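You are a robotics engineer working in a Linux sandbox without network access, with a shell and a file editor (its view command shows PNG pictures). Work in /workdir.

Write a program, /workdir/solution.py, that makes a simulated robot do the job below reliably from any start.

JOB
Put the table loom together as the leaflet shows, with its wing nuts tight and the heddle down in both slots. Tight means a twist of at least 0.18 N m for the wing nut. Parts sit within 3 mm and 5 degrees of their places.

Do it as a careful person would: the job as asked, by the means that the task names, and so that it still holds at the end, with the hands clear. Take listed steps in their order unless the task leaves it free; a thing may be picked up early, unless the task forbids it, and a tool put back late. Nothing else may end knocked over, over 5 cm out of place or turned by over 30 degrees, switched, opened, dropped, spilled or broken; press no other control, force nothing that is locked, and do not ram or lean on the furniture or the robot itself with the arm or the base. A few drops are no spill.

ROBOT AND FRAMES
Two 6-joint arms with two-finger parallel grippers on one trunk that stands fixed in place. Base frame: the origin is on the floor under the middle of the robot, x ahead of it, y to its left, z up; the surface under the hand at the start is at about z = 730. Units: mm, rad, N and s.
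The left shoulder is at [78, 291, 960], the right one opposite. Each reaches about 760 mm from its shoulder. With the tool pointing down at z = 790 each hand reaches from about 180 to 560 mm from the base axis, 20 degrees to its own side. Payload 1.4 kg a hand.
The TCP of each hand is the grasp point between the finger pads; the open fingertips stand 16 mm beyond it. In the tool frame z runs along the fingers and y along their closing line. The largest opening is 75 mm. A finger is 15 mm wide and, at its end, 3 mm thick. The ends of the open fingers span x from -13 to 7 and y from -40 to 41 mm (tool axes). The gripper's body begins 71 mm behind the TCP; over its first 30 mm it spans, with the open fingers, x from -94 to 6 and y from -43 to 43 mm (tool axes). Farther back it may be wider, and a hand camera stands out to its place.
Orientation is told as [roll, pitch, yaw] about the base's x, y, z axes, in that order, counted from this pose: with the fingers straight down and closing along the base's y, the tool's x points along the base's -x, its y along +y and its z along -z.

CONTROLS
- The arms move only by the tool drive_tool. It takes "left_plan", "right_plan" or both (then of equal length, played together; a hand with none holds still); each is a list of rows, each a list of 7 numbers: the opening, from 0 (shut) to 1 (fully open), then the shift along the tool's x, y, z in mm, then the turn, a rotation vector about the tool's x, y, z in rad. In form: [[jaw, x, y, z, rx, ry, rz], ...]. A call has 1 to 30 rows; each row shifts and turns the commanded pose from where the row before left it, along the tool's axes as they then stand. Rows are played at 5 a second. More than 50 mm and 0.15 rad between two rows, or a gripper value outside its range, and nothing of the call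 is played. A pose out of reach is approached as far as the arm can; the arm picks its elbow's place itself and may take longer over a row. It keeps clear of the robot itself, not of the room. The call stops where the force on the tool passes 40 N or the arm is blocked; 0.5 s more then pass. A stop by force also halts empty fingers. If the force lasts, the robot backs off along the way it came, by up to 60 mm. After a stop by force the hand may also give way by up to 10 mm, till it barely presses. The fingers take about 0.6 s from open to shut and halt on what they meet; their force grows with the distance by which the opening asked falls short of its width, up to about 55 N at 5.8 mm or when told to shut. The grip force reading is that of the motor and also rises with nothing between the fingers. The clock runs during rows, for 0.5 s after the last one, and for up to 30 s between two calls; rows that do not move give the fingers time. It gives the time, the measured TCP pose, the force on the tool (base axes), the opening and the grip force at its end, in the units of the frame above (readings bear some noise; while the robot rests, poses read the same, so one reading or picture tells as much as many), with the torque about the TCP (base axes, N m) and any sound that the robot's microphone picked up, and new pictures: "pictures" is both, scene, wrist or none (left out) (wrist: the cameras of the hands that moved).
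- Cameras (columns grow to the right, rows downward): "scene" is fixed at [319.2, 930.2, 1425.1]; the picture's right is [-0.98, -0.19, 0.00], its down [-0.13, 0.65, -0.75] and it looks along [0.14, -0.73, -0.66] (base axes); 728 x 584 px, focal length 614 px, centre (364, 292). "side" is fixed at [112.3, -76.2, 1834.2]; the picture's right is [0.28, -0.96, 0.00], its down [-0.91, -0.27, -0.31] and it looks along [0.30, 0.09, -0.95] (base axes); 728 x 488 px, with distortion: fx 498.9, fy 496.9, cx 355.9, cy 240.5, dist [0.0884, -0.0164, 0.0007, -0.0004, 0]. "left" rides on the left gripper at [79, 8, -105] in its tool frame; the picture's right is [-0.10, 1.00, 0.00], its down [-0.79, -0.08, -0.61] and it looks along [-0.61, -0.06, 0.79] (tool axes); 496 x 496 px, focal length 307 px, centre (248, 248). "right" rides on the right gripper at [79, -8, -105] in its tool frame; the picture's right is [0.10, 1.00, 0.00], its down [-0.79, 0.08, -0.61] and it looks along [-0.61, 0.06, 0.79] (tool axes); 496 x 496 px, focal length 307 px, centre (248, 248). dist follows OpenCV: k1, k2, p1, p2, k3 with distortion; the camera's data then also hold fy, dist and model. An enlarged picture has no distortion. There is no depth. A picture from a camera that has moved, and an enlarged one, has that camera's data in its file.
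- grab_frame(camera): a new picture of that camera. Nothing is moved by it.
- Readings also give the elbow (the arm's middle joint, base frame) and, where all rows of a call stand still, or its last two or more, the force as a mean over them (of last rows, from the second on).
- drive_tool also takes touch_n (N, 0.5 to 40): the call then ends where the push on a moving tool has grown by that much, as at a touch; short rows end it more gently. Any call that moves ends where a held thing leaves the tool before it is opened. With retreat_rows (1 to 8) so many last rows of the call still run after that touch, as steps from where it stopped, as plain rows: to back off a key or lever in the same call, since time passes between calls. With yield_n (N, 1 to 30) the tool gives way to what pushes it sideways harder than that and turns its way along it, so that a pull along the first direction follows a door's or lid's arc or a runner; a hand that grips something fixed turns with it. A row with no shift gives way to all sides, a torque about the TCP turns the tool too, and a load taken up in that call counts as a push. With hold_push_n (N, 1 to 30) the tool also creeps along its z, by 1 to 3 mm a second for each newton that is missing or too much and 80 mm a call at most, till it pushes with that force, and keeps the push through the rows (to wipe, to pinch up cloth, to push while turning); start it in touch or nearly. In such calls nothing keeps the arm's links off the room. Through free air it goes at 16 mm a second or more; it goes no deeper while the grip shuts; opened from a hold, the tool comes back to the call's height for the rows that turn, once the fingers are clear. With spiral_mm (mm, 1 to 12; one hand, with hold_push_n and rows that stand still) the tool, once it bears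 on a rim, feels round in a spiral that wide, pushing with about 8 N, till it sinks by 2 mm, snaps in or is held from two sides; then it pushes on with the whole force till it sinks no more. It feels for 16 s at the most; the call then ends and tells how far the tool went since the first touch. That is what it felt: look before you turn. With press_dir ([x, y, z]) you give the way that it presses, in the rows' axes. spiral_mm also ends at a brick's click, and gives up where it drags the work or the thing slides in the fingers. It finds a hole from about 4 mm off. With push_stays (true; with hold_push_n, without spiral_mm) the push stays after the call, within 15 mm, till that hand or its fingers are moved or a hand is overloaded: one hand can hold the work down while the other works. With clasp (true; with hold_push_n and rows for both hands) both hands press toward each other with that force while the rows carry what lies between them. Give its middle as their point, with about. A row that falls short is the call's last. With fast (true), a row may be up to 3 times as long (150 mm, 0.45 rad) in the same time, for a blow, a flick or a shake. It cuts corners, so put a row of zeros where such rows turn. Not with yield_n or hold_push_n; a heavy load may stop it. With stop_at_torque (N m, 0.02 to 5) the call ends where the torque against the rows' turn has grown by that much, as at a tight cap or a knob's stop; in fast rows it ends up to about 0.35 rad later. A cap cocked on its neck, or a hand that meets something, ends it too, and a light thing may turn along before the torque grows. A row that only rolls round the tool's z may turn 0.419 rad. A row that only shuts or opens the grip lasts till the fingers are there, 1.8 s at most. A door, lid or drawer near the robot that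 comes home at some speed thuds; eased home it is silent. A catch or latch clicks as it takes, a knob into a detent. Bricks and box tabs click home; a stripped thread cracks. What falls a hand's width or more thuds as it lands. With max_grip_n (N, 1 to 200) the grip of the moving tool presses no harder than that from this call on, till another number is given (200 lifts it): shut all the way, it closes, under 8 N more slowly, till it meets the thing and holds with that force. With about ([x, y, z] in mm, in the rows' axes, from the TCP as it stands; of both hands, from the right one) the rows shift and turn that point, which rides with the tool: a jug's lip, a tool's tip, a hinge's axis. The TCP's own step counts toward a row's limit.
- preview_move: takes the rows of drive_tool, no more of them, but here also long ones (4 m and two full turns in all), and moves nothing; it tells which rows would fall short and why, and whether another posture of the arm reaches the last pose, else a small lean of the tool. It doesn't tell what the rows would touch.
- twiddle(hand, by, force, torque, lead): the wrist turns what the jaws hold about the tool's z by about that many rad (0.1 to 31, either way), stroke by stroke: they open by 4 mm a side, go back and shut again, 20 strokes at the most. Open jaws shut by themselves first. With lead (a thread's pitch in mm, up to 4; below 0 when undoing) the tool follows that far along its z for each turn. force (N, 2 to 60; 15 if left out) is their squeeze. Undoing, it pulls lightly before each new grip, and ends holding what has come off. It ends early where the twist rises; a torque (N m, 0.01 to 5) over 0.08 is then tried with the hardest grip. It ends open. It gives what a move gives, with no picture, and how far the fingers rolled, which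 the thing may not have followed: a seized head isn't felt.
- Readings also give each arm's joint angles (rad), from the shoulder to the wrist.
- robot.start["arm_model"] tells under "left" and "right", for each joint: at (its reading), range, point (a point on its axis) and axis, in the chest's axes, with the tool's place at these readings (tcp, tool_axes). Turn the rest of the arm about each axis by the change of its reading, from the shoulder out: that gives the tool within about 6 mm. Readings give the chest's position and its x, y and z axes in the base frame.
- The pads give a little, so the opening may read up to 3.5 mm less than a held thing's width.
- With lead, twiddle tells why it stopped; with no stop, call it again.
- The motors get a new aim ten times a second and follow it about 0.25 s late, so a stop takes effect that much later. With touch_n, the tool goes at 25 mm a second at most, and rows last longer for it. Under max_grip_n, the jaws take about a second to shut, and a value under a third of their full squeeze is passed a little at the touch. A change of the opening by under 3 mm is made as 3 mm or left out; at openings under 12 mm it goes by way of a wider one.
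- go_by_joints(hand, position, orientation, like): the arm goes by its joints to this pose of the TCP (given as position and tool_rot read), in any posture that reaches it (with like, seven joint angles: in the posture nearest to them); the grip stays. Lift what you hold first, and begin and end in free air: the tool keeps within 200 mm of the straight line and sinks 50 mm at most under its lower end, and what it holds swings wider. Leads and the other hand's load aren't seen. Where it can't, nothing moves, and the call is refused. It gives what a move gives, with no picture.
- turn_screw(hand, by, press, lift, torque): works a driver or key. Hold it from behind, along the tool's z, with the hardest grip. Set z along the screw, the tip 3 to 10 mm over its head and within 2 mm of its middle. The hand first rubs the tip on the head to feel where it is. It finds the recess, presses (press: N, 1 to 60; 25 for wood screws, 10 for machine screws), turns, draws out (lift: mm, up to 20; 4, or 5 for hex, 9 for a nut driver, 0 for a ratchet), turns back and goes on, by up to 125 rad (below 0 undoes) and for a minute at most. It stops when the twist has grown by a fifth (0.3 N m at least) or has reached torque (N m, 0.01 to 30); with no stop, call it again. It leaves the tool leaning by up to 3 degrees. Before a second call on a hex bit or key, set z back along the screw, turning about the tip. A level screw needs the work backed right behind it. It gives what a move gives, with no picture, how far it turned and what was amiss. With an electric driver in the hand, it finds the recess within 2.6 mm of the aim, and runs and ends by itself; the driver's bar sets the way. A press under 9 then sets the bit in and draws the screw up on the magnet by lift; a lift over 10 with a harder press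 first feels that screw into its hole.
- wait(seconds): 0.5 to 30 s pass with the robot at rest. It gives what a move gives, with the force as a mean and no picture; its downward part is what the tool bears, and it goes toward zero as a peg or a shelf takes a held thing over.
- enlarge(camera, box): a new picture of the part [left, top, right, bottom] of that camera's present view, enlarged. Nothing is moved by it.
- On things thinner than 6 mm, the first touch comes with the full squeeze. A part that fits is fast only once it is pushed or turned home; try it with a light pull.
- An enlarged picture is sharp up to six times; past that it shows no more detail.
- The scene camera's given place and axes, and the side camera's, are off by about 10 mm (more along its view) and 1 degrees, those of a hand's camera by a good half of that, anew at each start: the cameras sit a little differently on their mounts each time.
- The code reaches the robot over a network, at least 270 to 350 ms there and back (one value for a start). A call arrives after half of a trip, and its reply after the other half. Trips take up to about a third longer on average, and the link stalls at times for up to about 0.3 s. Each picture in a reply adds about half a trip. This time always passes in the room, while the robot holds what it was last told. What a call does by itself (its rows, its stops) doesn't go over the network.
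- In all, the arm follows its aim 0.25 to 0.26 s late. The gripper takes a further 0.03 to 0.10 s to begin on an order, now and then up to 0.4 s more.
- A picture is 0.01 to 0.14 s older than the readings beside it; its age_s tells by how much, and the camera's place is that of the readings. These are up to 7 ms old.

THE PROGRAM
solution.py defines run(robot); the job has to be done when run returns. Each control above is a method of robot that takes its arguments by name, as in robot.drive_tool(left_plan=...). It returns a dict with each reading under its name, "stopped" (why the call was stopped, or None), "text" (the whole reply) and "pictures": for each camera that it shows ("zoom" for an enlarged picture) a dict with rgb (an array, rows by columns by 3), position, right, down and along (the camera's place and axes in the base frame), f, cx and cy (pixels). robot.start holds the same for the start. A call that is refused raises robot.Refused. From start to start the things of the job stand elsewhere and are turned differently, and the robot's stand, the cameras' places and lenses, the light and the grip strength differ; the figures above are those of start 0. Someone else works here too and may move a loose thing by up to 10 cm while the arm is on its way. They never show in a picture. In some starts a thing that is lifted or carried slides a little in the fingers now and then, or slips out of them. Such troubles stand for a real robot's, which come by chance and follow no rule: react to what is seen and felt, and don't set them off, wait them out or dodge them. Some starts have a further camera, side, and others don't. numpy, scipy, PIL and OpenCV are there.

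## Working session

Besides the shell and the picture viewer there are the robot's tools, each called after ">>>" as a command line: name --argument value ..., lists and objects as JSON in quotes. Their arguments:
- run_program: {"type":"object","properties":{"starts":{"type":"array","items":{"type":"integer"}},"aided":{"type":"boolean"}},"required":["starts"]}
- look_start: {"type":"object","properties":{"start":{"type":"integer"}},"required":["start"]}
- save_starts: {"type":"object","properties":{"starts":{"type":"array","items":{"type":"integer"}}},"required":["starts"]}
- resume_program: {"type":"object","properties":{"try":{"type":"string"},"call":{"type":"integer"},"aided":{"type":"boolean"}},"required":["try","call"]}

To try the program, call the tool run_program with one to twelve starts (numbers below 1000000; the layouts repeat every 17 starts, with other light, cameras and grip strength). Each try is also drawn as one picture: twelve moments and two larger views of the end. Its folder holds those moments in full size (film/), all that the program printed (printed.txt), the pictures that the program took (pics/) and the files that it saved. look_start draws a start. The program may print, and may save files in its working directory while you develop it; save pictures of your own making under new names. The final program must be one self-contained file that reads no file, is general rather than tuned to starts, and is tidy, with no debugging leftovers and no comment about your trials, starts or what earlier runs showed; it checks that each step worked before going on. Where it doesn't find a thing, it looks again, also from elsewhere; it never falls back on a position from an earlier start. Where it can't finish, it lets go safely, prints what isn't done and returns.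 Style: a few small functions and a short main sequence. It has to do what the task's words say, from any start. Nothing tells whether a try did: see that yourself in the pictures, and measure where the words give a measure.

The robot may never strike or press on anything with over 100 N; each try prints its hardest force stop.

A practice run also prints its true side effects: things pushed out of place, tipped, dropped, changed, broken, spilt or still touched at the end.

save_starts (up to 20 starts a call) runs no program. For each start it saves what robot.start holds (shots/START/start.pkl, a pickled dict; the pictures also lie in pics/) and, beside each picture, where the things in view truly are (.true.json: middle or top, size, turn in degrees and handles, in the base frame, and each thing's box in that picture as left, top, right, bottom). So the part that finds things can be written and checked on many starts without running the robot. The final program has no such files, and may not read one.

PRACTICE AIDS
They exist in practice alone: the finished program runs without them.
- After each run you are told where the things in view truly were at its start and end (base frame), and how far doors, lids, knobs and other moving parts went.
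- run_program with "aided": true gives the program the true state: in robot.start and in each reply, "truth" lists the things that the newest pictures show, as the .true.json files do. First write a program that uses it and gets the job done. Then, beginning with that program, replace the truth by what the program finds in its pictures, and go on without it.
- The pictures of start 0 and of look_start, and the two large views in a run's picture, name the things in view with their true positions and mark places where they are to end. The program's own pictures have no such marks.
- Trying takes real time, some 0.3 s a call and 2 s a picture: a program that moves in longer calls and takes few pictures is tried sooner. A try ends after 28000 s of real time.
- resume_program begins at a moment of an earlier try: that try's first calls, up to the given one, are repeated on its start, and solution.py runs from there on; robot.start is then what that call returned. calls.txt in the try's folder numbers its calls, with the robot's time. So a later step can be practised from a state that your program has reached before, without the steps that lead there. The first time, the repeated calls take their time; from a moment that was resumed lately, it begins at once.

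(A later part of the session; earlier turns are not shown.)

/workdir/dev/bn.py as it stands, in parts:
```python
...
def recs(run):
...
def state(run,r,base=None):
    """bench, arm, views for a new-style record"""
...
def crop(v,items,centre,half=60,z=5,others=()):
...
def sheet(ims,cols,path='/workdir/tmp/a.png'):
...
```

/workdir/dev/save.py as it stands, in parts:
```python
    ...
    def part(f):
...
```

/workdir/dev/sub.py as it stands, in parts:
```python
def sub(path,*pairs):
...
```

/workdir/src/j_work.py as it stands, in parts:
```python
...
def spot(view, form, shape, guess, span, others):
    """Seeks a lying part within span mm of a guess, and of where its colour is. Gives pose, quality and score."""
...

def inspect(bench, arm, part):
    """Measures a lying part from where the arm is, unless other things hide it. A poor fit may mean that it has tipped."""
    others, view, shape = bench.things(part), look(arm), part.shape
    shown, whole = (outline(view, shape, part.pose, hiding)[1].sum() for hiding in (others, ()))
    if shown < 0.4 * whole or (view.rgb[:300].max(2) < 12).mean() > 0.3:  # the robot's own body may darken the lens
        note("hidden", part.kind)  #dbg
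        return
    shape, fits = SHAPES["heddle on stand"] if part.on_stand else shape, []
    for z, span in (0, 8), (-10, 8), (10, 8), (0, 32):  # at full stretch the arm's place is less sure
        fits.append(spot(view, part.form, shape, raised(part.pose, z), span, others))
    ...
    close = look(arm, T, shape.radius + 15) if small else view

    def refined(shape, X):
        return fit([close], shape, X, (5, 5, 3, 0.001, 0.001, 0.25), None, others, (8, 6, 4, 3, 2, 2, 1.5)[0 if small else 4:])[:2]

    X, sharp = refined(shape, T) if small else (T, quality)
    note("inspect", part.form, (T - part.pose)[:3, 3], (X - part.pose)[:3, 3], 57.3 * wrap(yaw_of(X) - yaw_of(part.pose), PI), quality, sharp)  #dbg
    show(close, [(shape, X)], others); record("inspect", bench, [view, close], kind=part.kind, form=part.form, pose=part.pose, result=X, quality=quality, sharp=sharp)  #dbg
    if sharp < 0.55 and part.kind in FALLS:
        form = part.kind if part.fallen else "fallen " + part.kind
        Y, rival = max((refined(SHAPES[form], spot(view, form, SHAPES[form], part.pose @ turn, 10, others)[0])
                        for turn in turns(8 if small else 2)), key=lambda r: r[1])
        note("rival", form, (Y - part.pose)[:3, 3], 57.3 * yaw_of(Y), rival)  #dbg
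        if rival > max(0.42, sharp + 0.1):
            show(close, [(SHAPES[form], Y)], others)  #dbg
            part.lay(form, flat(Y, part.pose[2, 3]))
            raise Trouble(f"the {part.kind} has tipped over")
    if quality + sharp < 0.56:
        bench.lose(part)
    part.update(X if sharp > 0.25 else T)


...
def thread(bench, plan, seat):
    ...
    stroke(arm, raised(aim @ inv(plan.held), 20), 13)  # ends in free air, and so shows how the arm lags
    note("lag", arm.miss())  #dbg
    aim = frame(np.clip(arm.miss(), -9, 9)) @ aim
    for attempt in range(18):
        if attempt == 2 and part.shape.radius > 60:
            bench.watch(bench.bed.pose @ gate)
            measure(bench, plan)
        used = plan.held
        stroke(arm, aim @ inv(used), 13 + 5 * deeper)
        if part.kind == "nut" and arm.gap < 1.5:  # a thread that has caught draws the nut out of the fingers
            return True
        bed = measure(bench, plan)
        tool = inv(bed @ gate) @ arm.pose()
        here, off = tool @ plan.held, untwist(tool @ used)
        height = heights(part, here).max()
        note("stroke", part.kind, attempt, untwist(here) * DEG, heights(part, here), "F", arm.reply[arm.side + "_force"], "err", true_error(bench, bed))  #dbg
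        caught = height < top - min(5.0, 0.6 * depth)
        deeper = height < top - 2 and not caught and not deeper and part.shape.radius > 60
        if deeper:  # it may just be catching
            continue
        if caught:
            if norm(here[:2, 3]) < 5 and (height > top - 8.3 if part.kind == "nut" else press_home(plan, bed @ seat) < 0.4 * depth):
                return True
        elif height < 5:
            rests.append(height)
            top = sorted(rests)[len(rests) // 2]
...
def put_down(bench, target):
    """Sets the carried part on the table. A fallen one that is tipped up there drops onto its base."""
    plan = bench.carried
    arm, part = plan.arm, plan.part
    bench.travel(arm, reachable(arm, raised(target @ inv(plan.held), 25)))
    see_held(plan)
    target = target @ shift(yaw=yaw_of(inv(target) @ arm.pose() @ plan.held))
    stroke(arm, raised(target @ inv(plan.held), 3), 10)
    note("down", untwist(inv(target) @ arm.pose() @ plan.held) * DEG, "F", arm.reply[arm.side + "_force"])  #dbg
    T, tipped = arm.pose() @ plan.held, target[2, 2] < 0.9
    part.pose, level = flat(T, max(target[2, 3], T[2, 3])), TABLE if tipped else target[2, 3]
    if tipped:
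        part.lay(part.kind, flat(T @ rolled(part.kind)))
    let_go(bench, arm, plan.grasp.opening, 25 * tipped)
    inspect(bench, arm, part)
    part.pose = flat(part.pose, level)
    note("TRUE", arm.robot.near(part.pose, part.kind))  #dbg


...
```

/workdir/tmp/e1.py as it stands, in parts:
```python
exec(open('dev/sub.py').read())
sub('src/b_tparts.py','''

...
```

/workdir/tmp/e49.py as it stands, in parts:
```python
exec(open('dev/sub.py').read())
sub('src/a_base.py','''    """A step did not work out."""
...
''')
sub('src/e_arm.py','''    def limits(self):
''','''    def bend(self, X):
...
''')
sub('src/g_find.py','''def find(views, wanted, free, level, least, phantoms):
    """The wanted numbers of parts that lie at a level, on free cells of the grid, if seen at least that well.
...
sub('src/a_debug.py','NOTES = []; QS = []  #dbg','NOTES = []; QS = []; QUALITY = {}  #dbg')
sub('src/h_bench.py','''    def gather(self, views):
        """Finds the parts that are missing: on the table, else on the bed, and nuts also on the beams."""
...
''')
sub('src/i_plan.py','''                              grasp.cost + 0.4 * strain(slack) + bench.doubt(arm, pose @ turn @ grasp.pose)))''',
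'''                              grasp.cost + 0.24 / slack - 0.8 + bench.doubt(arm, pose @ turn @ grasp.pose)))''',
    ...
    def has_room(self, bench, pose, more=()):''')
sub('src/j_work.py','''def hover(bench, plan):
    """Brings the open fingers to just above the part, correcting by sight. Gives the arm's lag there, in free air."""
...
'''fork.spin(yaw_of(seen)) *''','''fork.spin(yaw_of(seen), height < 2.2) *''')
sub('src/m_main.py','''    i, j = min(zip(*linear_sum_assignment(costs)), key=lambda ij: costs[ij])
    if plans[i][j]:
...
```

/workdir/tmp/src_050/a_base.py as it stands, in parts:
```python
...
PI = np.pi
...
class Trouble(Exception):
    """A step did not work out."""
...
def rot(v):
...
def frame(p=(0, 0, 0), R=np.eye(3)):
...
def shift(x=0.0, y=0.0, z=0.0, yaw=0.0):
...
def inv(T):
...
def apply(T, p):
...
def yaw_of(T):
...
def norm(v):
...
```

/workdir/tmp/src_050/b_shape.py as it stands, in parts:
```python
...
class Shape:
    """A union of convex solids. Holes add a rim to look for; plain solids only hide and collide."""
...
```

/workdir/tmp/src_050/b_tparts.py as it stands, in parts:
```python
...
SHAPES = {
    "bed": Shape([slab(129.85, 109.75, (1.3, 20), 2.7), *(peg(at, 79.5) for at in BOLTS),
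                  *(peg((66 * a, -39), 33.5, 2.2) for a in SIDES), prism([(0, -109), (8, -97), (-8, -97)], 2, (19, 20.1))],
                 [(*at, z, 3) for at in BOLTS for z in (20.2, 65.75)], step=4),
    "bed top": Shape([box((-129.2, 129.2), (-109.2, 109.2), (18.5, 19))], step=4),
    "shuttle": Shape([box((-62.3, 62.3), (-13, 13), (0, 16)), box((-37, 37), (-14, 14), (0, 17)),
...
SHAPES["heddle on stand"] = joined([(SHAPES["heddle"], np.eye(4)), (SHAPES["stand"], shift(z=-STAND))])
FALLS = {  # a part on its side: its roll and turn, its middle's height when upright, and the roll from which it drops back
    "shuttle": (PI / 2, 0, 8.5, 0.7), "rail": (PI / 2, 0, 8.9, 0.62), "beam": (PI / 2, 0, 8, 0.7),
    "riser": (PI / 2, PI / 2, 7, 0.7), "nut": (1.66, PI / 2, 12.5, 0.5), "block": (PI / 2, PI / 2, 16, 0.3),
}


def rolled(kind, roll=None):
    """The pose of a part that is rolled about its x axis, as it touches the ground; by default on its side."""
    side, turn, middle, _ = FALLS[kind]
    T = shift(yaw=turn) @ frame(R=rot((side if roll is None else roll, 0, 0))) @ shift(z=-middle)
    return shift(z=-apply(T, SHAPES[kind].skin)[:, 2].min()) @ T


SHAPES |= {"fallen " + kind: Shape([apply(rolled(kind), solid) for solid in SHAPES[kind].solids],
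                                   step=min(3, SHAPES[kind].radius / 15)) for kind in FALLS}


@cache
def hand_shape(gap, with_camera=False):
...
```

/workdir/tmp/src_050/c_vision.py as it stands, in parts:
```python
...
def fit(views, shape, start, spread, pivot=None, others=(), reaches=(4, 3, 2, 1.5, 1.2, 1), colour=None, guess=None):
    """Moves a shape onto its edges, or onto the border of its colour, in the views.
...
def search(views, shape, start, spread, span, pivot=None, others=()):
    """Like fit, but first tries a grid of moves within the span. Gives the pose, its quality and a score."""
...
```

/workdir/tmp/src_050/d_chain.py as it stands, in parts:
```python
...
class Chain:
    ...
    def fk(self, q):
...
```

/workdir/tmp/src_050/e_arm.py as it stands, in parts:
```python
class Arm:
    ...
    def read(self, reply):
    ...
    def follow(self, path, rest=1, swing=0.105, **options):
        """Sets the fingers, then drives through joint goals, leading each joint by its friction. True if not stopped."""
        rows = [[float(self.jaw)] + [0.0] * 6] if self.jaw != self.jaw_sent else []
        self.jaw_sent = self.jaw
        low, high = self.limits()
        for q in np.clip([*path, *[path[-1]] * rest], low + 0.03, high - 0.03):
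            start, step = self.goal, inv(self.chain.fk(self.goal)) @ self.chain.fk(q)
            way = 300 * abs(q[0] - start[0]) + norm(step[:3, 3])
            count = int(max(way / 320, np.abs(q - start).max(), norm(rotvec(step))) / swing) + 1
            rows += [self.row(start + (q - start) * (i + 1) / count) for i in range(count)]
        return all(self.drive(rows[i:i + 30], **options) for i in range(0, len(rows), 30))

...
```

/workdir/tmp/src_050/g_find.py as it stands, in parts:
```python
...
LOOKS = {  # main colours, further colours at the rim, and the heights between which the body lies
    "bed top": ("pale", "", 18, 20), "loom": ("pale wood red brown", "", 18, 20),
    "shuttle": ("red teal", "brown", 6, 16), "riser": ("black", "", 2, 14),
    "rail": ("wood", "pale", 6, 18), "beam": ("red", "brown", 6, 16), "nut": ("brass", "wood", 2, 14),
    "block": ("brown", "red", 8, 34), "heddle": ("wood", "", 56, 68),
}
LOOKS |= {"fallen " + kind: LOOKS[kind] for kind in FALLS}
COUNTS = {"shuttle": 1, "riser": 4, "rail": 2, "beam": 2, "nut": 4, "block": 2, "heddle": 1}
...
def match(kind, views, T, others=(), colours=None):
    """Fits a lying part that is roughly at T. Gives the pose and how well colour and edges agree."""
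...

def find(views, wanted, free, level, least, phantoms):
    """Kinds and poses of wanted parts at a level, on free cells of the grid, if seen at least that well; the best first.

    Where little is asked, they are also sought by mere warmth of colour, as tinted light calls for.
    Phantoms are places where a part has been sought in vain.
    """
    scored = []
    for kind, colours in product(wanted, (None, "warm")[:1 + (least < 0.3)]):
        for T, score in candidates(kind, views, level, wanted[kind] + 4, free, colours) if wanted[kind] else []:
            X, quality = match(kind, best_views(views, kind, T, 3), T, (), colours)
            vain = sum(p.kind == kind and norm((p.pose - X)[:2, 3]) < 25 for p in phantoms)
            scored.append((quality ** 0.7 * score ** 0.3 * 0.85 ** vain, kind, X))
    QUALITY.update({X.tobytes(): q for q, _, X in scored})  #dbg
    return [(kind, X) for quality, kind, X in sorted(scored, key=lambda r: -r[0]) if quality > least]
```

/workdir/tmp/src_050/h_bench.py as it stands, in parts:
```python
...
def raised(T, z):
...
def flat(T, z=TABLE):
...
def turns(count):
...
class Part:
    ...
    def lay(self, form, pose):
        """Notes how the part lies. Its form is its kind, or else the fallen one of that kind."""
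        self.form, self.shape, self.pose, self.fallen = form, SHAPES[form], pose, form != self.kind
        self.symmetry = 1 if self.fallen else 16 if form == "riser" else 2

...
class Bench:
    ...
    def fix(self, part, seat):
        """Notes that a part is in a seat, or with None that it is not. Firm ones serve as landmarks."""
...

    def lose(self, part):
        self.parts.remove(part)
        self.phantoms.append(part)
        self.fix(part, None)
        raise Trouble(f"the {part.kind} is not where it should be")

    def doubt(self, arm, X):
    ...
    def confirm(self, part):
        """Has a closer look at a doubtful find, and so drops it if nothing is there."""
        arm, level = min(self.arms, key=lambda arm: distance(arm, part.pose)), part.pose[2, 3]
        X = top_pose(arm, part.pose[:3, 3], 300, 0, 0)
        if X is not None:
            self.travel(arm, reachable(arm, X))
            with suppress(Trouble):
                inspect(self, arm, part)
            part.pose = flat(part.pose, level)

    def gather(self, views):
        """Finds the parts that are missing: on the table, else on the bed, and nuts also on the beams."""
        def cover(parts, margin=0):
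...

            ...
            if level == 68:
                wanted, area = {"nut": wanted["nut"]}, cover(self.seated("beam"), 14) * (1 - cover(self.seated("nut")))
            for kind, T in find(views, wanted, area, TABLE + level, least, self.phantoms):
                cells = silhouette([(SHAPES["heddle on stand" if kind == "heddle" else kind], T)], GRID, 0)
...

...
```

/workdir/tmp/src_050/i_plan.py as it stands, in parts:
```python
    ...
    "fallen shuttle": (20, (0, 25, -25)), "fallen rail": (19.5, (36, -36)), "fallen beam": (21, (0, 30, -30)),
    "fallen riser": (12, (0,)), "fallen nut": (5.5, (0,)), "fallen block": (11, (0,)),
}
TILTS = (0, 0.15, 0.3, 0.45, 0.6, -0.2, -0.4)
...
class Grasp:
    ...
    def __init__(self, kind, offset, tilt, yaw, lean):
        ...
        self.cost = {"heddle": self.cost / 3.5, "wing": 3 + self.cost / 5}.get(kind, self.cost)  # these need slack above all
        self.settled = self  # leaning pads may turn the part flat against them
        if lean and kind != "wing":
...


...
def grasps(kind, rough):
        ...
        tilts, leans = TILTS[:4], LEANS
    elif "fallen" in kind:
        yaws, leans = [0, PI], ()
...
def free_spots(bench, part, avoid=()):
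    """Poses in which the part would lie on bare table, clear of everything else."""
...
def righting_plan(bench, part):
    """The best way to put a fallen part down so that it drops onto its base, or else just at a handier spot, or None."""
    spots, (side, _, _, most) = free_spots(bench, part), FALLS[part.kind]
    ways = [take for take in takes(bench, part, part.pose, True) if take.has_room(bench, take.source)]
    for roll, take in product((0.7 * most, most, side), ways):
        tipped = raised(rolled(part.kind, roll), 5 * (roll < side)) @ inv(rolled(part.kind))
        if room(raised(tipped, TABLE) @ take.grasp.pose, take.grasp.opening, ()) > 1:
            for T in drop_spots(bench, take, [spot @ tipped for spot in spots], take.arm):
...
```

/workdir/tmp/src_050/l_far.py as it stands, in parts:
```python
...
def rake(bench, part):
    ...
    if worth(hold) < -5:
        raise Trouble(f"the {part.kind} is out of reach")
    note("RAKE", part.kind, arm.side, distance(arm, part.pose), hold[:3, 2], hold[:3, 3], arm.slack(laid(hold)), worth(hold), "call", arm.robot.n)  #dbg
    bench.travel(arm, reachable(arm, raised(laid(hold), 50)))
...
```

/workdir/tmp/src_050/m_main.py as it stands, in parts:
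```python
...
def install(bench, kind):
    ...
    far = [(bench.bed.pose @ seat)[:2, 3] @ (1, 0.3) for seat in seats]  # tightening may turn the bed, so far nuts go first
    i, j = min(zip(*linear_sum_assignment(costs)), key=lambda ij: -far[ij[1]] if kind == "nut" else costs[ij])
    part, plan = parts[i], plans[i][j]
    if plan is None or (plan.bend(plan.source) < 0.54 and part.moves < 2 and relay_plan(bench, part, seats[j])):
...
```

View /workdir/runs/050_start1829/film.png

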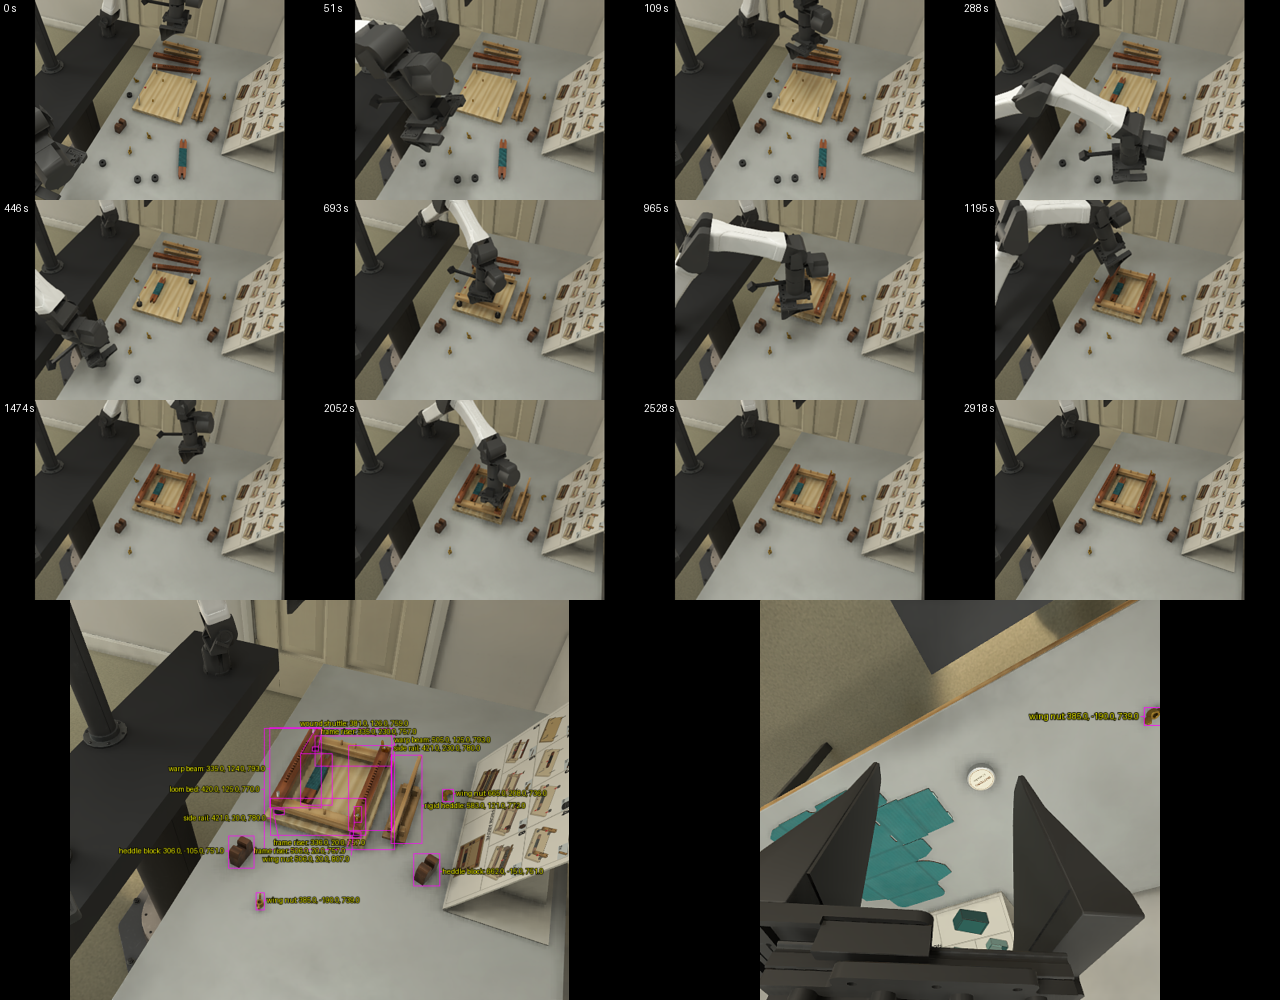

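```bash
cd /workdir; cat > dev/nutpicks.py <<'EOF'
import re,glob,sys
for d in sorted(glob.glob(f'runs/{sys.argv[1]}_start*')):
    try: L=open(d+'/notes.txt').read().split('\n')
    except FileNotFoundError: continue
    for i,l in enumerate(L):
        if not re.match(r'PLAN (%s) '%sys.argv[2],l): continue
        out=[]
        for m in L[i+1:]:
            if m.startswith('PLAN') or m.startswith('TIGHTEN'): break
            if m.startswith(('gripped','lifted')): out.append(m)
            if m.startswith('TROUBLE'): out.append(re.sub(r' call.*','',m)[8:]); break
            if m.startswith('TRUE'): out.append(m[5:])
        cost=float(re.search(r'\] ([\d.]+) ',l[l.rindex(']'):])[1])
        g=[o for o in out if o.startswith('gripped')]
        if g and (cost>1.0 or float(g[0].split()[2])>15): print(d[5:],i+1,l.split(']')[0][5:],cost,'|',' | '.join(out))
EOF
python dev/nutpicks.py "0[345]*" nut | cut -c1-190; grep -h -o "nut\[[^]]*\] [-0-9]*/[0-9][0-9][0-9]*" runs/04*/notes.txt runs/050*/notes.txt | sort | uniq -c | sort -rn | head -30
```

```text
030_start0 51 nut left [620.  39. 1.12 | gripped 13.3 14.66 | lifted 13.3 | ['nut[370, 523, 739] -112/0']
030_start0 1224 nut right [ 680. -208. 1.32 | gripped 12.7 14.66 | lifted 12.7 | []
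043_start1700 22 nut right [ 762. -104. 4.12 | gripped 7.8 8.89 | lifted 7.8 | the nut is not where it should be
043_start1717 23 nut right [ 757. -106. 4.12 | gripped 7.5 8.89 | lifted 7.5 | ['nut[343, 40, 739] 180/0']
043_start1734 22 nut right [ 757. -104. 4.12 | gripped 7.6 8.89 | lifted 7.6 | ['nut[346, 43, 739] -180/0']
044_start1751 339 nut right [ 691. -202. 1.32 | gripped 12.6 14.66 | lifted 12.6 | []
044_start1751 442 nut left [621.  38. 1.91 | gripped 12.4 15.63 | lifted 12.4 | ['nut[360, 519, 739] -177/0']
044_start1751 552 nut right [ 755. -104. 4.12 | gripped 7.6 8.89 | lifted 7.6 | ['nut[322, -2, 739] -159/0']
044_start1756 660 nut right [ 689. -342. 1.91 | gripped 12.0 15.63 | lifted 12.0 | ['nut[320, -24, 739] 86/0']
044_start1765 587 nut right [ 711. -154. 2.26 | gripped 2.6 31.59 | lifted 2.6 | the nut is not in the hand
044_start1765 630 nut right [ 721. -151. 1.32 | gripped 12.5 14.66 | lifted 12.5 | ['nut[310, -44, 739] 68/0']
046_start1785 405 nut right [ 693. -202. 1.91 | gripped 10.9 15.63 | the fingers have missed the nut
046_start1785 426 nut right [ 696. -206. 2.28 | gripped 2.3 25.55 | the fingers have missed the nut
046_start1785 594 nut left [627.  37. 1.91 | gripped 12.1 15.63 | lifted 12.1 | ['nut[360, 512, 739] -107/0']
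046_start1785 696 nut right [ 761. -106. 4.12 | gripped 7.4 8.89 | lifted 7.4 | ['nut[341, 44, 739] -157/0']
046_start1790 612 nut right [ 687. -342. 1.91 | gripped 12.4 15.63 | lifted 12.4 | ['nut[321, 96, 739] 90/0']
046_start1795 561 nut left [678. 209. 1.84 | gripped 2.7 31.59 | the fingers have missed the nut
046_start1795 579 nut left [699. 200. 1.91 | gripped 12.4 15.63 | lifted 12.4 | ['nut[349, 517, 739] 4/0']
047_start1785 39 nut right [ 388. -177. 2.07 | gripped 2.3 31.59 | the fingers have missed the nut
047_start1794 39 nut right [ 476. -347. 2.07 | gripped 2.5 31.59 | the fingers have missed the nut
047_start1797 25 nut left [400. -64. 1.84 | gripped 12.2 31.59 | lifted 12.2
047_start1800 33 nut left [ 431. -142. 2.07 | gripped 12.3 31.59 | lifted 12.3
047_start1801 42 nut left [ 427. -217. 2.07 | gripped 12.2 31.59 | lifted 12.2
048_start1802 510 nut right [ 682. -203. 1.12 | gripped 11.9 14.66 | lifted 11.9 | []
048_start1802 626 nut left [626.  36. 1.91 | gripped 12.5 15.63 | lifted 12.5 | ['nut[360, 519, 739] -179/0']
048_start1802 746 nut right [ 757. -106. 4.12 | gripped 7.6 8.89 | lifted 7.6 | ['nut[343, 22, 739] -158/0']
048_start1809 570 nut right [617. -70. 2.06 | gripped 12.4 25.55 | lifted 12.4 | ['nut[298, -105, 739] -88/0']
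048_start1816 768 nut right [ 710. -155. 2.26 | gripped 0.0 31.59 | the fingers have missed the nut
048_start1816 825 nut right [ 734. -147. 4.11 | gripped 7.4 9.05 | lifted 7.7 | ['nut[389, 278, 739] -16/0']
050_start1819 369 nut right [ 760. -108. 4.2 | gripped 7.6 9.15 | lifted 7.6 | ['nut[342, 38, 739] -175/0']
050_start1819 387 nut left [634.  39. 1.91 | gripped 12.2 15.63 | lifted 12.2 | ['nut[366, 514, 739] -177/0']
050_start1819 502 nut right [ 697. -208. 2.11 | gripped 11.2 15.63 | the fingers have missed the nut
050_start1819 532 nut right [ 697. -206. 2.28 | gripped 11.1 25.55 | the fingers have missed the nut
050_start1819 566 nut right [ 697. -206. 2.11 | gripped 11.8 15.63 | lifted 11.8 | []
050_start1824 446 nut right [ 688. -341. 1.91 | gripped 12.0 15.63 | lifted 12.0 | ['nut[322, 94, 739] 110/0']
050_start1824 572 nut right [ 694. -233. 1.12 | gripped 13.0 14.66 | lifted 13.0 | ['nut[362, -513, 739] -112/0']
050_start1825 661 nut right [ 654. -129. 1.12 | gripped 12.7 14.66 | lifted 12.7 | ['nut[325, -53, 739] 46/0']
050_start1829 279 nut left [677. 208. 2.97 | gripped 30.6 31.26 | lifted 0.0 | the nut is not in the hand
050_start1829 462 nut left [266. 164. 0.94 | gripped 2.5 31.59 | the fingers have missed the nut
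050_start1833 273 nut right [ 710. -155. 2.26 | gripped 2.5 31.59 | the fingers have missed the nut
050_start1833 293 nut right [ 695. -156. 1.12 | gripped 12.5 14.66 | lifted 12.5 | ['nut[313, -21, 739] 68/0']
     13 nut[665, 208, 736] 72/120
      3 nut[726, -105, 736] 85/96
      3 nut[725, -105, 736] 84/96
      2 nut[426, -116, 736] 140/96
```

```bash
cd /workdir; for s in 1819 1824 1825 1830 1833 1835; do echo == $s; grep -n -B9 -E "^TROUBLE" runs/050_start$s/notes.txt | grep -v -E "  show|rival" | sed -E 's/(call [0-9]+).*/\1/' | cut -c1-135; done; grep -c MISPLAN runs/050*/notes.txt | tr '\n' ' ' | sed 's/runs.050_start//g; s/.notes.txt//g'
```

```text
== 1819
52-found nut [ 392. -175.  730.] 0.2 0.2
53-inspect nut [-0.39  0.96 -5.88] [-2.04  0.32 -1.89] 42.43 0.53 0.61
55-PLAN shuttle right [ 391. -288.] [396. 202. 750.] 0.9 0.94 bend 2.4 call 95
56-inspect shuttle [  2.18 -22.83  -0.27] [  2.18 -22.83  -0.27] -3.1 0.14 0.14
59:TROUBLE the shuttle is not where it should be call 97
--
506-inspect nut [2.7  2.78 0.88] [-0.24  1.05  1.93] 0.17 0.59 0.52
509-hover [1.13 2.64 0.66] [ 1.33  1.61 -1.31] F [-5.9, -0.9, 2.1]
510-inspect nut [-0.12  0.26 -0.71] [-1.6  -0.6  -0.49] -0.1 0.57 0.52
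513-at grasp [-2.15 -0.67 -1.7 ] [ 0.58  0.79 -4.47] F [-5.7, -0.4, 2.4]
514-gripped 11.2 15.63
515:TROUBLE the fingers have missed the nut call 577
--
540-inspect nut [ 2.21  1.29 -2.15] [ 0.17  1.18 -1.6 ] 0.17 0.58 0.49
543-at grasp [-2.03  2.01 -2.67] [-1.55  1.58 -2.59] F [-8.9, -1.1, 3.5]
544-inspect nut [ 3.15  0.23 -2.27] [ 0.38  0.08 -1.55] 0.08 0.56 0.5
547-at grasp [-0.27  0.82 -2.65] [-1.79  2.16 -4.23] F [-7.4, -0.8, 4.4]
548-gripped 11.1 25.55
549:TROUBLE the fingers have missed the nut call 651
== 1824
115-stroke riser 0 [ -0.29   0.6  -14.74  -0.24  -0.48   0.34] [-14.74 -14.74] F [-1.2, 0.2, 2.3] err [-0.2  0.4 -0.7  0. ]
116-home 0 [ 0.31  0.9  -0.86 -0.27 -0.2   0.42] F [-1.7, 1.3, 4.2] False
117-   bed 0.66 [ 0.02  0.49  0.29 -0.14 -0.02  0.1 ]
118-misfit riser 0.69 [-0.03  0.2   0.01 -0.13  0.03 -0.01] ['riser[380, 103, 757] -12/0']
120-PLAN riser right [ 306. -258.] [ 558. -102.  750.] 0.45 0.59 bend 2.38 call 154
121-inspect riser [  7.87 -25.12  -0.27] [  7.95 -25.05  -0.3 ] 3.53 0.11 0.04
124:TROUBLE the riser is not where it should be call 159
--
219-stroke riser 15 [ 0.2   0.61 -0.55 -0.17 -0.27 -0.08] [-0.55 -0.55] F [-0.2, 0.3, 1.7] err [-0.4 -0.5 -0.6  0. ]
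220-   held 0.65 [ 0.09 -0.13  0.71 -0.17 -1.14 -0.04] 21.8
221-   bed 0.78 [-0.05 -0.43 -1.69  0.21  0.06  0.07]
223-stroke riser 16 [-0.37 -0.7  -4.64  0.51  0.06 -0.5 ] [-4.64 -4.64] F [2.3, 0.7, 1.5] err [ 0.1 -1.   0.4  1. ]
224-   held 0.63 [ 0.07 -0.18  0.76 -0.2  -1.07 -0.04] 21.8
225-   bed 0.74 [ 2.1   1.67 -2.08  0.31  0.02 -0.21]
227-stroke riser 17 [-0.17  0.94 -0.75  0.27  0.16 -0.3 ] [-0.75 -0.75] F [-1.1, 0.1, 2.1] err [ 0.3 -0.3 -0.7  1. ]
228:TROUBLE the riser does not go on call 265
== 1825
50-stroke shuttle 0 [ 0.39 -0.24 -9.94 -0.46 -2.31 -0.35] [-12.38  -7.5 ] F [-2.1, -1.5, 0.5] err [ 0.   0.2 -1.4  2. ]
51-home 0 [-0.2  -0.3  -0.79  0.08 -0.33 -0.11] F [-5.0, -5.6, 0.3] False
52-   bed 0.74 [ 2.87  1.67  0.92 -0.34 -0.07 -0.3 ]
53-misfit shuttle 0.79 [-0.17 -0.09 -1.62 -0.18 -0.54  0.04] ['shuttle[431, 25, 759] -87/0']
55-PLAN riser right [ 376. -375.] [393. -85. 750.] 0.0 0.01 bend 1.73 call 97
56-inspect riser [ -6.33 -13.12  -0.05] [ -6.11 -13.24   0.11] -0.43 0.04 0.01
59:TROUBLE the riser is not where it should be call 101
--
291-inspect beam [ 0.08  0.28 -4.84] [ 0.08  0.28 -4.84] -0.07 0.65 0.65
293-at grasp [-1.59 -0.29 -6.14] [-5.07  0.23 -9.13] F [1.4, -0.3, 4.2]
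294-inspect beam [ 0.64  0.12 -6.02] [ 0.64  0.12 -6.02] -0.07 0.66 0.66
296-at grasp [ 0.69 -1.22 -7.41] [ -4.58  -0.99 -11.2 ] F [-2.1, -0.2, 4.6]
297-inspect beam [ 0.01 -2.8  -5.22] [ 0.01 -2.8  -5.22] -0.17 0.64 0.64
299-at grasp [-0.4  -2.33 -6.73] [ -4.83  -0.25 -12.81] F [-1.3, -0.7, 4.0]
300:TROUBLE the hand does not get at the beam call 349
--
331-inspect beam [-0.28  1.33 -0.21] [-0.28  1.33 -0.21] 0.36 0.87 0.87
333-hover [-1.37  0.26 -0.24] [-1.32 -0.98  0.03] F [-0.5, -0.8, 0.9]
334-inspect beam [-0.16  0.06 -0.84] [-0.16  0.06 -0.84] 0.04 0.82 0.82
336-at grasp [-0.84  0.02 -2.42] [-0.86 -0.66 -2.15] F [-2.2, -0.1, 4.5]
337-gripped 25.3 26.0
338-HALT stopped in row 7 (left hand): the held thing left the tool; the commanded pose is now the measured one []
339-lifted 0.0
340:TROUBLE the beam is not in the hand call 416
== 1830
46-stroke shuttle 0 [  0.54  -0.71 -12.88  -0.07   0.03   0.12] [-12.85 -12.92] F [1.0, -0.6, 0.8] err [ 2.4  0.5 -1.4  1. ]
47-home 0 [ 1.97 -1.48 -0.78 -0.38 -0.58  0.03] F [4.6, 1.4, 2.0] False
48-   bed 0.71 [ 1.29 -0.92 -0.63  0.56 -0.43  0.29]
49-misfit shuttle 0.72 [ 0.66 -0.15 -0.89 -0.35 -0.24 -0.12] ['shuttle[493, -16, 759] -93/0']
51-PLAN riser right [ 362. -431.] [ 364. -113.  750.] 0.0 0.01 bend 1.66 call 87
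52-inspect riser [-4.57  8.62  0.03] [-4.93  8.83 -0.02] -0.04 0.01 0.0
55:TROUBLE the riser is not where it should be call 91
== 1833
277-inspect nut [1.14 0.09 0.03] [-0.49 -0.57  0.66] -2.24 0.65 0.6
279-hover [-0.02 -0.66 -1.69] [ 0.45 -0.42 -2.53] F [-0.7, -1.0, 2.6]
280-inspect nut [2.44 1.05 0.2 ] [0.18 0.16 0.5 ] -0.16 0.71 0.57
282-at grasp [ 0.36  0.06 -0.46] [-0.07 -0.82 -3.73] F [-6.8, -2.0, 2.7]
283-gripped 2.5 31.59
284:TROUBLE the fingers have missed the nut call 314
== 1835
263-inspect beam [ 0.16 -0.33  0.18] [ 0.16 -0.33  0.18] 0.02 0.87 0.87
265-hover [-0.65 -0.05 -0.27] [-0.92  0.32 -0.48] F [0.4, 0.1, 3.3]
266-inspect beam [-0.18 -0.84 -0.37] [-0.18 -0.84 -0.37] -0.18 0.81 0.81
268-at grasp [-0.11 -0.01 -0.78] [-0.72  1.04 -0.76] F [-0.3, -0.7, 0.6]
269-gripped 25.1 26.0
270-lifted 25.1
271-HALT stopped in row 6 (left hand): the held thing left the tool; the commanded pose is now the measured one []
272:TROUBLE the arm was stopped on its way call 294
1819:0 1821:0 1822:0 1823:0 1824:0 1825:1 1828:0 1829:0 1830:0 1832:0 1833:0 1835:0 
```

```bash
cd /workdir; sed -n '120,228p' runs/050_start1824/notes.txt | grep -E "^(stroke|lag|PLAN|gripped)" | cut -c1-150 | tail -22; sed -n '613,618p' runs/050_start1829/notes.txt | cut -c1-150; grep -A12 -E "^#83[2-6] " runs/050_start1829/replies.txt | grep -E "^#|left_position|left_joint|stopped|reach" | cut -c1-200
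```

```text
PLAN riser right [ 306. -258.] [ 558. -102.  750.] 0.45 0.59 bend 2.38 call 154 t 1907.61
PLAN riser right [ 326. -301.] [ 555. -101.  750.] 0.3 0.55 bend 2.31 call 193 t 2027.96
gripped 21.8 24.0
lag [0.6  1.6  5.36]
stroke riser 0 [-2.3   6.31  0.28  0.15 -0.48  0.12] [0.28 0.28] F [0.7, -0.2, 1.4] err [ 0.  -0.9 -0.7  0. ]
stroke riser 1 [-1.07  0.1  -0.4   0.51 -0.23 -0.19] [-0.4 -0.4] F [0.7, 0.0, 1.4] err [ 0.4 -1.2 -0.4  1. ]
stroke riser 2 [-0.2  -1.6   0.28  0.16 -0.23  0.13] [0.28 0.28] F [1.2, 0.5, 2.1] err [ 0.3 -0.8  0.3  0. ]
stroke riser 3 [-0.48  0.77 -0.46  0.36 -0.12 -0.03] [-0.46 -0.46] F [-0.7, -0.1, 1.4] err [-0.  -0.5 -0.5  1. ]
stroke riser 4 [ 0.54  0.25 -1.01 -0.06 -0.34 -0.15] [-1.01 -1.01] F [0.5, 0.6, 1.8] err [-0.  -0.9 -0.   0. ]
stroke riser 5 [-0.11  0.03 -1.57  0.44 -0.26 -0.43] [-1.57 -1.57] F [0.2, 0.1, 1.7] err [ 0.3 -1.2 -0.6  1. ]
stroke riser 6 [ 0.34 -1.66  0.15  0.28 -0.11  0.2 ] [0.15 0.15] F [1.2, 0.9, 2.1] err [ 0.8 -0.9  0.1  1. ]
stroke riser 7 [-0.39  0.89 -0.74  0.04 -0.07  0.39] [-0.74 -0.74] F [1.6, 1.4, 2.5] err [ 0.1 -0.3 -0.7  0. ]
stroke riser 8 [ 0.44 -0.12 -2.5   0.21 -0.38  0.03] [-2.5 -2.5] F [-1.0, 0.0, 1.6] err [-0.1 -0.3 -0.5  0. ]
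stroke riser 9 [ 0.48  0.49 -1.08  0.22 -0.19  0.25] [-1.08 -1.08] F [-1.4, 0.2, 0.5] err [-0.1 -0.7 -0.1  1. ]
stroke riser 10 [ 0.46  1.82  0.02 -0.02 -0.31 -0.83] [0.02 0.02] F [1.2, 0.4, 3.0] err [-0.1 -0.4  0.   0. ]
stroke riser 11 [ 0.8  -2.23  0.14  0.21 -0.32 -0.18] [0.14 0.14] F [-1.2, -0.8, 4.3] err [ 0.3 -0.4  0.1  1. ]
stroke riser 12 [ 0.08  0.83 -1.19 -0.03 -0.2   0.  ] [-1.19 -1.19] F [0.5, 0.9, 1.6] err [ 0.5 -0.4 -0.2  0. ]
stroke riser 13 [-0.29  0.6  -2.51  0.42 -0.32  0.19] [-2.51 -2.51] F [1.1, 0.3, 1.0] err [ 0.1 -0.6  0.5  1. ]
stroke riser 14 [ 0.6  -0.02 -2.55  0.41 -0.18  0.84] [-2.55 -2.55] F [-2.5, 0.0, 0.3] err [ 0.1 -0.2 -0.5  1. ]
stroke riser 15 [ 0.2   0.61 -0.55 -0.17 -0.27 -0.08] [-0.55 -0.55] F [-0.2, 0.3, 1.7] err [-0.4 -0.5 -0.6  0. ]
stroke riser 16 [-0.37 -0.7  -4.64  0.51  0.06 -0.5 ] [-4.64 -4.64] F [2.3, 0.7, 1.5] err [ 0.1 -1.   0.4  1. ]
stroke riser 17 [-0.17  0.94 -0.75  0.27  0.16 -0.3 ] [-0.75 -0.75] F [-1.1, 0.1, 2.1] err [ 0.3 -0.3 -0.7  1. ]
PLAN nut left [751.  51.] [360. 520. 730.] 4.19 7.12 bend 0.32 call 832 t 3584.36
inspect nut [-18.13 -15.    -0.63] [-17.26 -17.67  -1.95] -14.25 0.28 0.19
  show 138
rival fallen nut [-4.44 -0.43  3.58] 136.13 0.12
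TROUBLE the nut is not where it should be call 835 bed[420, 125, 770] -90/0; riser[336, 20, 757] 132/0; riser[506, 20, 757] 131/0; riser[506, 230, 757
TROUBLE a move was refused (row 1 steps farther than a row can; nothing moved) call 835 bed[420, 125, 770] -90/0; riser[336, 20, 757] 132/0; riser[506
#833 drive_tool [('left_plan', 17)]
left_position: [722.9, 59.8, 792.8]
left_joint angles: [0.311, 1.37, 0.0, 0.663, 0.187, 1.196, -1.038]
#836 drive_tool [('left_plan', 30)]
left_position: [353.4, 445.1, 980.4]
left_joint angles: [-0.469, 0.19, 0.0, 1.597, 1.162, 1.459, -0.351]
```

```bash
cd /workdir; cat > tmp/up.py <<'EOF'
exec(open('/workdir/dev/bn.py').read())
run='050_start1829'
R=[r for r in recs(run) if r['tag']=='inspect' and r['kind']=='nut' and r['call']>324 and norm(r['pose'][:2,3]-(672,208))<15]
ims=[]
for r in R:
    b,arm,(view,close)=state(run,r); others=[]
    row=[]
    for roll in (1.66,2.11):
        S=Shape([apply(rolled('nut',roll),s) for s in SHAPES['nut'].solids],step=1.6)
        def refined(X): return fit([close],S,X,(5,5,3,0.001,0.001,0.25),None,others,(8,6,4,3,2,2,1.5))[:2]
        Y,q=max((refined(spot(view,'fallen nut',S,r['pose']@t,10,others)[0]) for t in turns(8)),key=lambda x:x[1])
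        print(r['call'],roll,q,Y[:3,3],57.3*yaw_of(Y),r['sharp'])
        ims.append(crop(close,[(S,Y)],Y[:3,3]+(0,0,5),half=int(close.size[0]/3),z=1))
        ims[-1]=cv2.resize(ims[-1],(300,300))
sheet(ims,4)
EOF
python tmp/up.py
```

```text
371 1.66 0.17240447276629073 [678.28 205.29 727.52] -35.676901963623564 0.14364324478622334
371 2.11 0.5853870358088364 [677.96 205.68 728.52] -18.386262091489147 0.14364324478622334
462 1.66 0.16506775170386842 [677.89 205.23 727.93] -35.9911436805228 0.16719344875303402
462 2.11 0.5973395493691078 [677.88 205.56 728.65] -18.376448179219583 0.16719344875303402
788 1.66 0.16033842040908192 [677.41 205.59 728.53] -33.60720288576261 0.14293207718579687
788 2.11 0.6226966585956984 [678.04 206.04 728.57] -18.381562567240884 0.14293207718579687
879 1.66 0.19455489290295513 [682.51 206.62 725.3 ] 23.65387814447805 0.13028877533055866
879 2.11 0.5872750965456298 [675.63 205.7  728.57] -18.906437896091298 0.13028877533055866
```

```bash
cd /workdir; cat > tmp/e51.py <<'EOF'
exec(open('dev/sub.py').read())
sub('src/b_tparts.py','''FALLS = {  # a part on its side: its roll and turn, its middle's height when upright, and the roll from which it drops back
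    "shuttle": (PI / 2, 0, 8.5, 0.7), "rail": (PI / 2, 0, 8.9, 0.62), "beam": (PI / 2, 0, 8, 0.7),
    "riser": (PI / 2, PI / 2, 7, 0.7), "nut": (1.66, PI / 2, 12.5, 0.5), "block": (PI / 2, PI / 2, 16, 0.3),
}


def rolled(kind, roll=None):
    """The pose of a part that is rolled about its x axis, as it touches the ground; by default on its side."""
    side, turn, middle, _ = FALLS[kind]
    T = shift(yaw=turn) @ frame(R=rot((side if roll is None else roll, 0, 0))) @ shift(z=-middle)
    return shift(z=-apply(T, SHAPES[kind].skin)[:, 2].min()) @ T


SHAPES |= {"fallen " + kind: Shape([apply(rolled(kind), solid) for solid in SHAPES[kind].solids],
                                   step=min(3, SHAPES[kind].radius / 15)) for kind in FALLS}
''','''FALLS = {  # a part on its side: its roll and turn, its middle's height when upright, and the roll from which it drops back
    "fallen shuttle": (PI / 2, 0, 8.5, 0.7), "fallen rail": (PI / 2, 0, 8.9, 0.62), "fallen beam": (PI / 2, 0, 8, 0.7),
    "fallen riser": (PI / 2, PI / 2, 7, 0.7), "fallen block": (PI / 2, PI / 2, 16, 0.3),
    "fallen nut": (1.66, PI / 2, 12.5, 0.5), "upset nut": (2.11, PI / 2, 12.5, 0.5),
}
KIND = {form: form.split()[1] for form in FALLS}


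def rolled(form, roll=None):
    """The pose of a part that is rolled about its x axis, as it touches the ground; by default into that form."""
    side, turn, middle, _ = FALLS[form]
    T = shift(yaw=turn) @ frame(R=rot((side if roll is None else roll, 0, 0))) @ shift(z=-middle)
    return shift(z=-apply(T, SHAPES[KIND[form]].skin)[:, 2].min()) @ T


SHAPES |= {form: Shape([apply(rolled(form), solid) for solid in SHAPES[kind].solids], step=min(3, SHAPES[kind].radius / 15))
           for form, kind in KIND.items()}
''')
sub('src/e_arm.py','''            start, step = self.goal, inv(self.chain.fk(self.goal)) @ self.chain.fk(q)
''','''            start, step = self.goal, inv(self.command) @ self.chain.fk(q)
''')
sub('src/g_find.py','''LOOKS |= {"fallen " + kind: LOOKS[kind] for kind in FALLS}''','''LOOKS |= {form: LOOKS[kind] for form, kind in KIND.items()}''',
'''def find(views, wanted, free, level, least, phantoms):''','''def find(views, wanted, free, level, least, vain):''',
'''    Phantoms are places where a part has been sought in vain.
''','''    vain tells how often a kind has been sought at a place without success.
''','''            vain = sum(p.kind == kind and norm((p.pose - X)[:2, 3]) < 25 for p in phantoms)
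            scored.append((quality ** 0.7 * score ** 0.3 * 0.85 ** vain, kind, X))
''','''            scored.append((quality ** 0.7 * score ** 0.3 * 0.85 ** vain(kind, X), kind, X))
''')
sub('src/h_bench.py','''Its form is its kind, or else the fallen one of that kind."""''','''Its form is its kind, or else a fallen one of that kind."""''',
'''    def lose(self, part):
        self.parts.remove(part)
        self.phantoms.append(part)
        self.fix(part, None)
        raise Trouble(f"the {part.kind} is not where it should be")
''','''    def lose(self, part, why="is not where it should be"):
        self.parts.remove(part)
        self.phantoms.append(part)
        self.fix(part, None)
        raise Trouble(f"the {part.kind} {why}")

    def vain(self, kind, T):
        return sum(p.kind == kind and norm((p.pose - T)[:2, 3]) < 25 for p in self.phantoms)
''','''                inspect(self, arm, part)
''','''                inspect(self, arm, part, 0.35)
''','''least, self.phantoms):''','''least, self.vain):''')
sub('src/i_plan.py','''    "fallen riser": (12, (0,)), "fallen nut": (5.5, (0,)), "fallen block": (11, (0,)),
''','''    "fallen riser": (12, (0,)), "fallen block": (11, (0,)), "fallen nut": (5.5, (0,)), "upset nut": (5, (0,)),
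''','''        self.settled = self  #''','''        self.cost += 6 * (kind == "nut" and self.width > 20)  # pads that meet the wings askew flick the nut away
        self.settled = self  #''','''    elif "fallen" in kind:''','''    elif kind in FALLS:''',
'''    """The best way to put a fallen part down so that it drops onto its base, or else just at a handier spot, or None."""
    spots, (side, _, _, most) = free_spots(bench, part), FALLS[part.kind]
''','''    """The best way to put a fallen part down so that it drops onto its base, or else on its side at a handier spot, or None."""
    spots, (side, _, _, most) = free_spots(bench, part), FALLS[part.form]
''','''product((0.7 * most, most, side), ways):
        tipped = raised(rolled(part.kind, roll), 5 * (roll < side)) @ inv(rolled(part.kind))
''','''product((0.7 * most, most, FALLS["fallen " + part.kind][0], side), ways):
        tipped = raised(rolled(part.form, roll), 5 * (roll < side)) @ inv(rolled(part.form))
''')
sub('src/j_work.py','''def inspect(bench, arm, part):
''','''def inspect(bench, arm, part, least=0.0):
''','''    if sharp < 0.55 and part.kind in FALLS:
        form = part.kind if part.fallen else "fallen " + part.kind
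        Y, rival = max((refined(SHAPES[form], spot(view, form, SHAPES[form], part.pose @ turn, 10, others)[0])
                        for turn in turns(8 if small else 2)), key=lambda r: r[1])
''','''    forms = [form for form, kind in [(part.kind, part.kind), *KIND.items()] if kind == part.kind and form != part.form]
    if sharp < 0.55 and forms:
        Y, rival, form = max(((*refined(SHAPES[form], spot(view, form, SHAPES[form], part.pose @ turn, 10, others)[0]), form)
                              for form, turn in product(forms, turns(8 if small else 2))), key=lambda r: r[1])
''','''    if quality + sharp < 0.56:
''','''    if quality + sharp < 0.56 or sharp < least:
''','''13 + 5 * deeper)''','''13 + 0.4 * attempt + 5 * deeper)''',
'''height < top - 2 and not caught and not deeper and part.shape.radius > 60''','''height < top - 1.2 and not caught and not deeper''',
'''target[2, 2] < 0.9
''','''target[2, 2] < 0.95
''','''flat(T @ rolled(part.kind))''','''flat(T @ rolled(part.form))''')
sub('src/l_far.py','''        raise Trouble(f"the {part.kind} is out of reach")
''','''        bench.lose(part, "is out of reach")
''')
sub('src/m_main.py','''    i, j = min(zip(*linear_sum_assignment(costs)), key=lambda ij: -far[ij[1]] if kind == "nut" else costs[ij])
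''','''    _, _, i, j = min((bench.vain(kind, parts[i].pose), -far[j] if kind == "nut" else costs[i, j], i, j)
                     for i, j in zip(*linear_sum_assignment(costs)))
''')
EOF
python tmp/e51.py; grep -n "FALLS\|rolled(" src/*.py | cut -c1-140; ./build.sh dev/save.py; python dev/lint.py | grep -v "unused local"; V=PLAN python dev/mock.py /workdir/runs/050_start1829/bench311.pkl | cut -c1-120; ls runs/050_start1829/bench*; sed -n 320,327p runs/050_start1829/calls.txt | cut -c1-150
```

```text
src/b_tparts.py:31:FALLS = {  # a part on its side: its roll and turn, its middle's height when upright, and the roll from which it drops ba
src/b_tparts.py:36:KIND = {form: form.split()[1] for form in FALLS}
src/b_tparts.py:39:def rolled(form, roll=None):
src/b_tparts.py:41:    side, turn, middle, _ = FALLS[form]
src/b_tparts.py:46:SHAPES |= {form: Shape([apply(rolled(form), solid) for solid in SHAPES[kind].solids], step=min(3, SHAPES[kind].radius / 1
src/i_plan.py:54:    elif kind in FALLS:
src/i_plan.py:164:    spots, (side, _, _, most) = free_spots(bench, part), FALLS[part.form]
src/i_plan.py:166:    for roll, take in product((0.7 * most, most, FALLS["fallen " + part.kind][0], side), ways):
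src/i_plan.py:167:        tipped = raised(rolled(part.form, roll), 5 * (roll < side)) @ inv(rolled(part.form))
src/j_work.py:371:        part.lay(part.kind, flat(T @ rolled(part.form)))
unused top {'restore', 'GRASP'}
PLAN nut left [677. 208.] [360. 520. 730.] 4.053715521533526 3.9960153059338275 bend 0.6869198653146918 call 0 t 4752.90
PLAN nut left [ 435. -104.] [515. 229. 804.] 0.675 0.6806461084655602 bend 0.8836735620663243 call 22 t 4753.85970282554
PLAN nut right [266. 165.] [280. -40. 730.] 0.675 1.7279394923664864 bend 0.5371817941596891 call 89 t 4768.706050395966
PLAN nut left [280. -40.] [514.  19. 804.] 0.675 0.6807096039327689 bend 1.744385754568629 call 110 t 4769.305091381073
PLAN nut left [361. 520.] [345. 230. 804.] 0.0 0.008584293019823408 bend 1.4130421162140214 call 179 t 4770.050924062729
PLAN nut right [ 393. -191.] [344.  20. 804.] 0.0 0.0013015448562211408 bend 1.7617712808238168 call 246 t 4770.68122577
PLAN block left [ 313. -104.] [430. 229. 782.] 0.22499999999999998 0.23198835545719482 bend 0.8880527872363579 call 314 
PLAN block right [671. -15.] [300. -60. 730.] 2.105646597526292 2.638821548387148 bend 0.5476437664471974 call 340 t 477
PLAN block left [301. -59.] [429.  19. 782.] 0.22499999999999998 0.2540315580462943 bend 1.2245319559148227 call 364 t 4
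PLAN heddle left [591. 121.] [429. 124. 760.] 0.557142857142857 0.6252252182054941 bend 0.8085453659680015 call 392 t 47
The loom is put together.
/workdir/runs/050_start1829/bench311.pkl calls 420 rows 3539 30 s
runs/050_start1829/bench1009.pkl
runs/050_start1829/bench122.pkl
runs/050_start1829/bench151.pkl
runs/050_start1829/bench183.pkl
runs/050_start1829/bench217.pkl
runs/050_start1829/bench239.pkl
runs/050_start1829/bench263.pkl
runs/050_start1829/bench288.pkl
runs/050_start1829/bench311.pkl
runs/050_start1829/bench374.pkl
runs/050_start1829/bench416.pkl
runs/050_start1829/bench476.pkl
runs/050_start1829/bench517.pkl
runs/050_start1829/bench545.pkl
runs/050_start1829/bench59.pkl
runs/050_start1829/bench602.pkl
runs/050_start1829/bench652.pkl
runs/050_start1829/bench686.pkl
runs/050_start1829/bench744.pkl
runs/050_start1829/bench76.pkl
runs/050_start1829/bench791.pkl
runs/050_start1829/bench832.pkl
runs/050_start1829/bench874.pkl
runs/050_start1829/bench920.pkl
runs/050_start1829/bench963.pkl
runs/050_start1829/bench97.pkl
320 853.6 s enlarge
321 855.7 s drive_tool
322 857.7 s drive_tool
323 860.3 s drive_tool
324 862.0 s drive_tool
325 863.3 s drive_tool
326 865.1 s drive_tool
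327 867.4 s drive_tool
```

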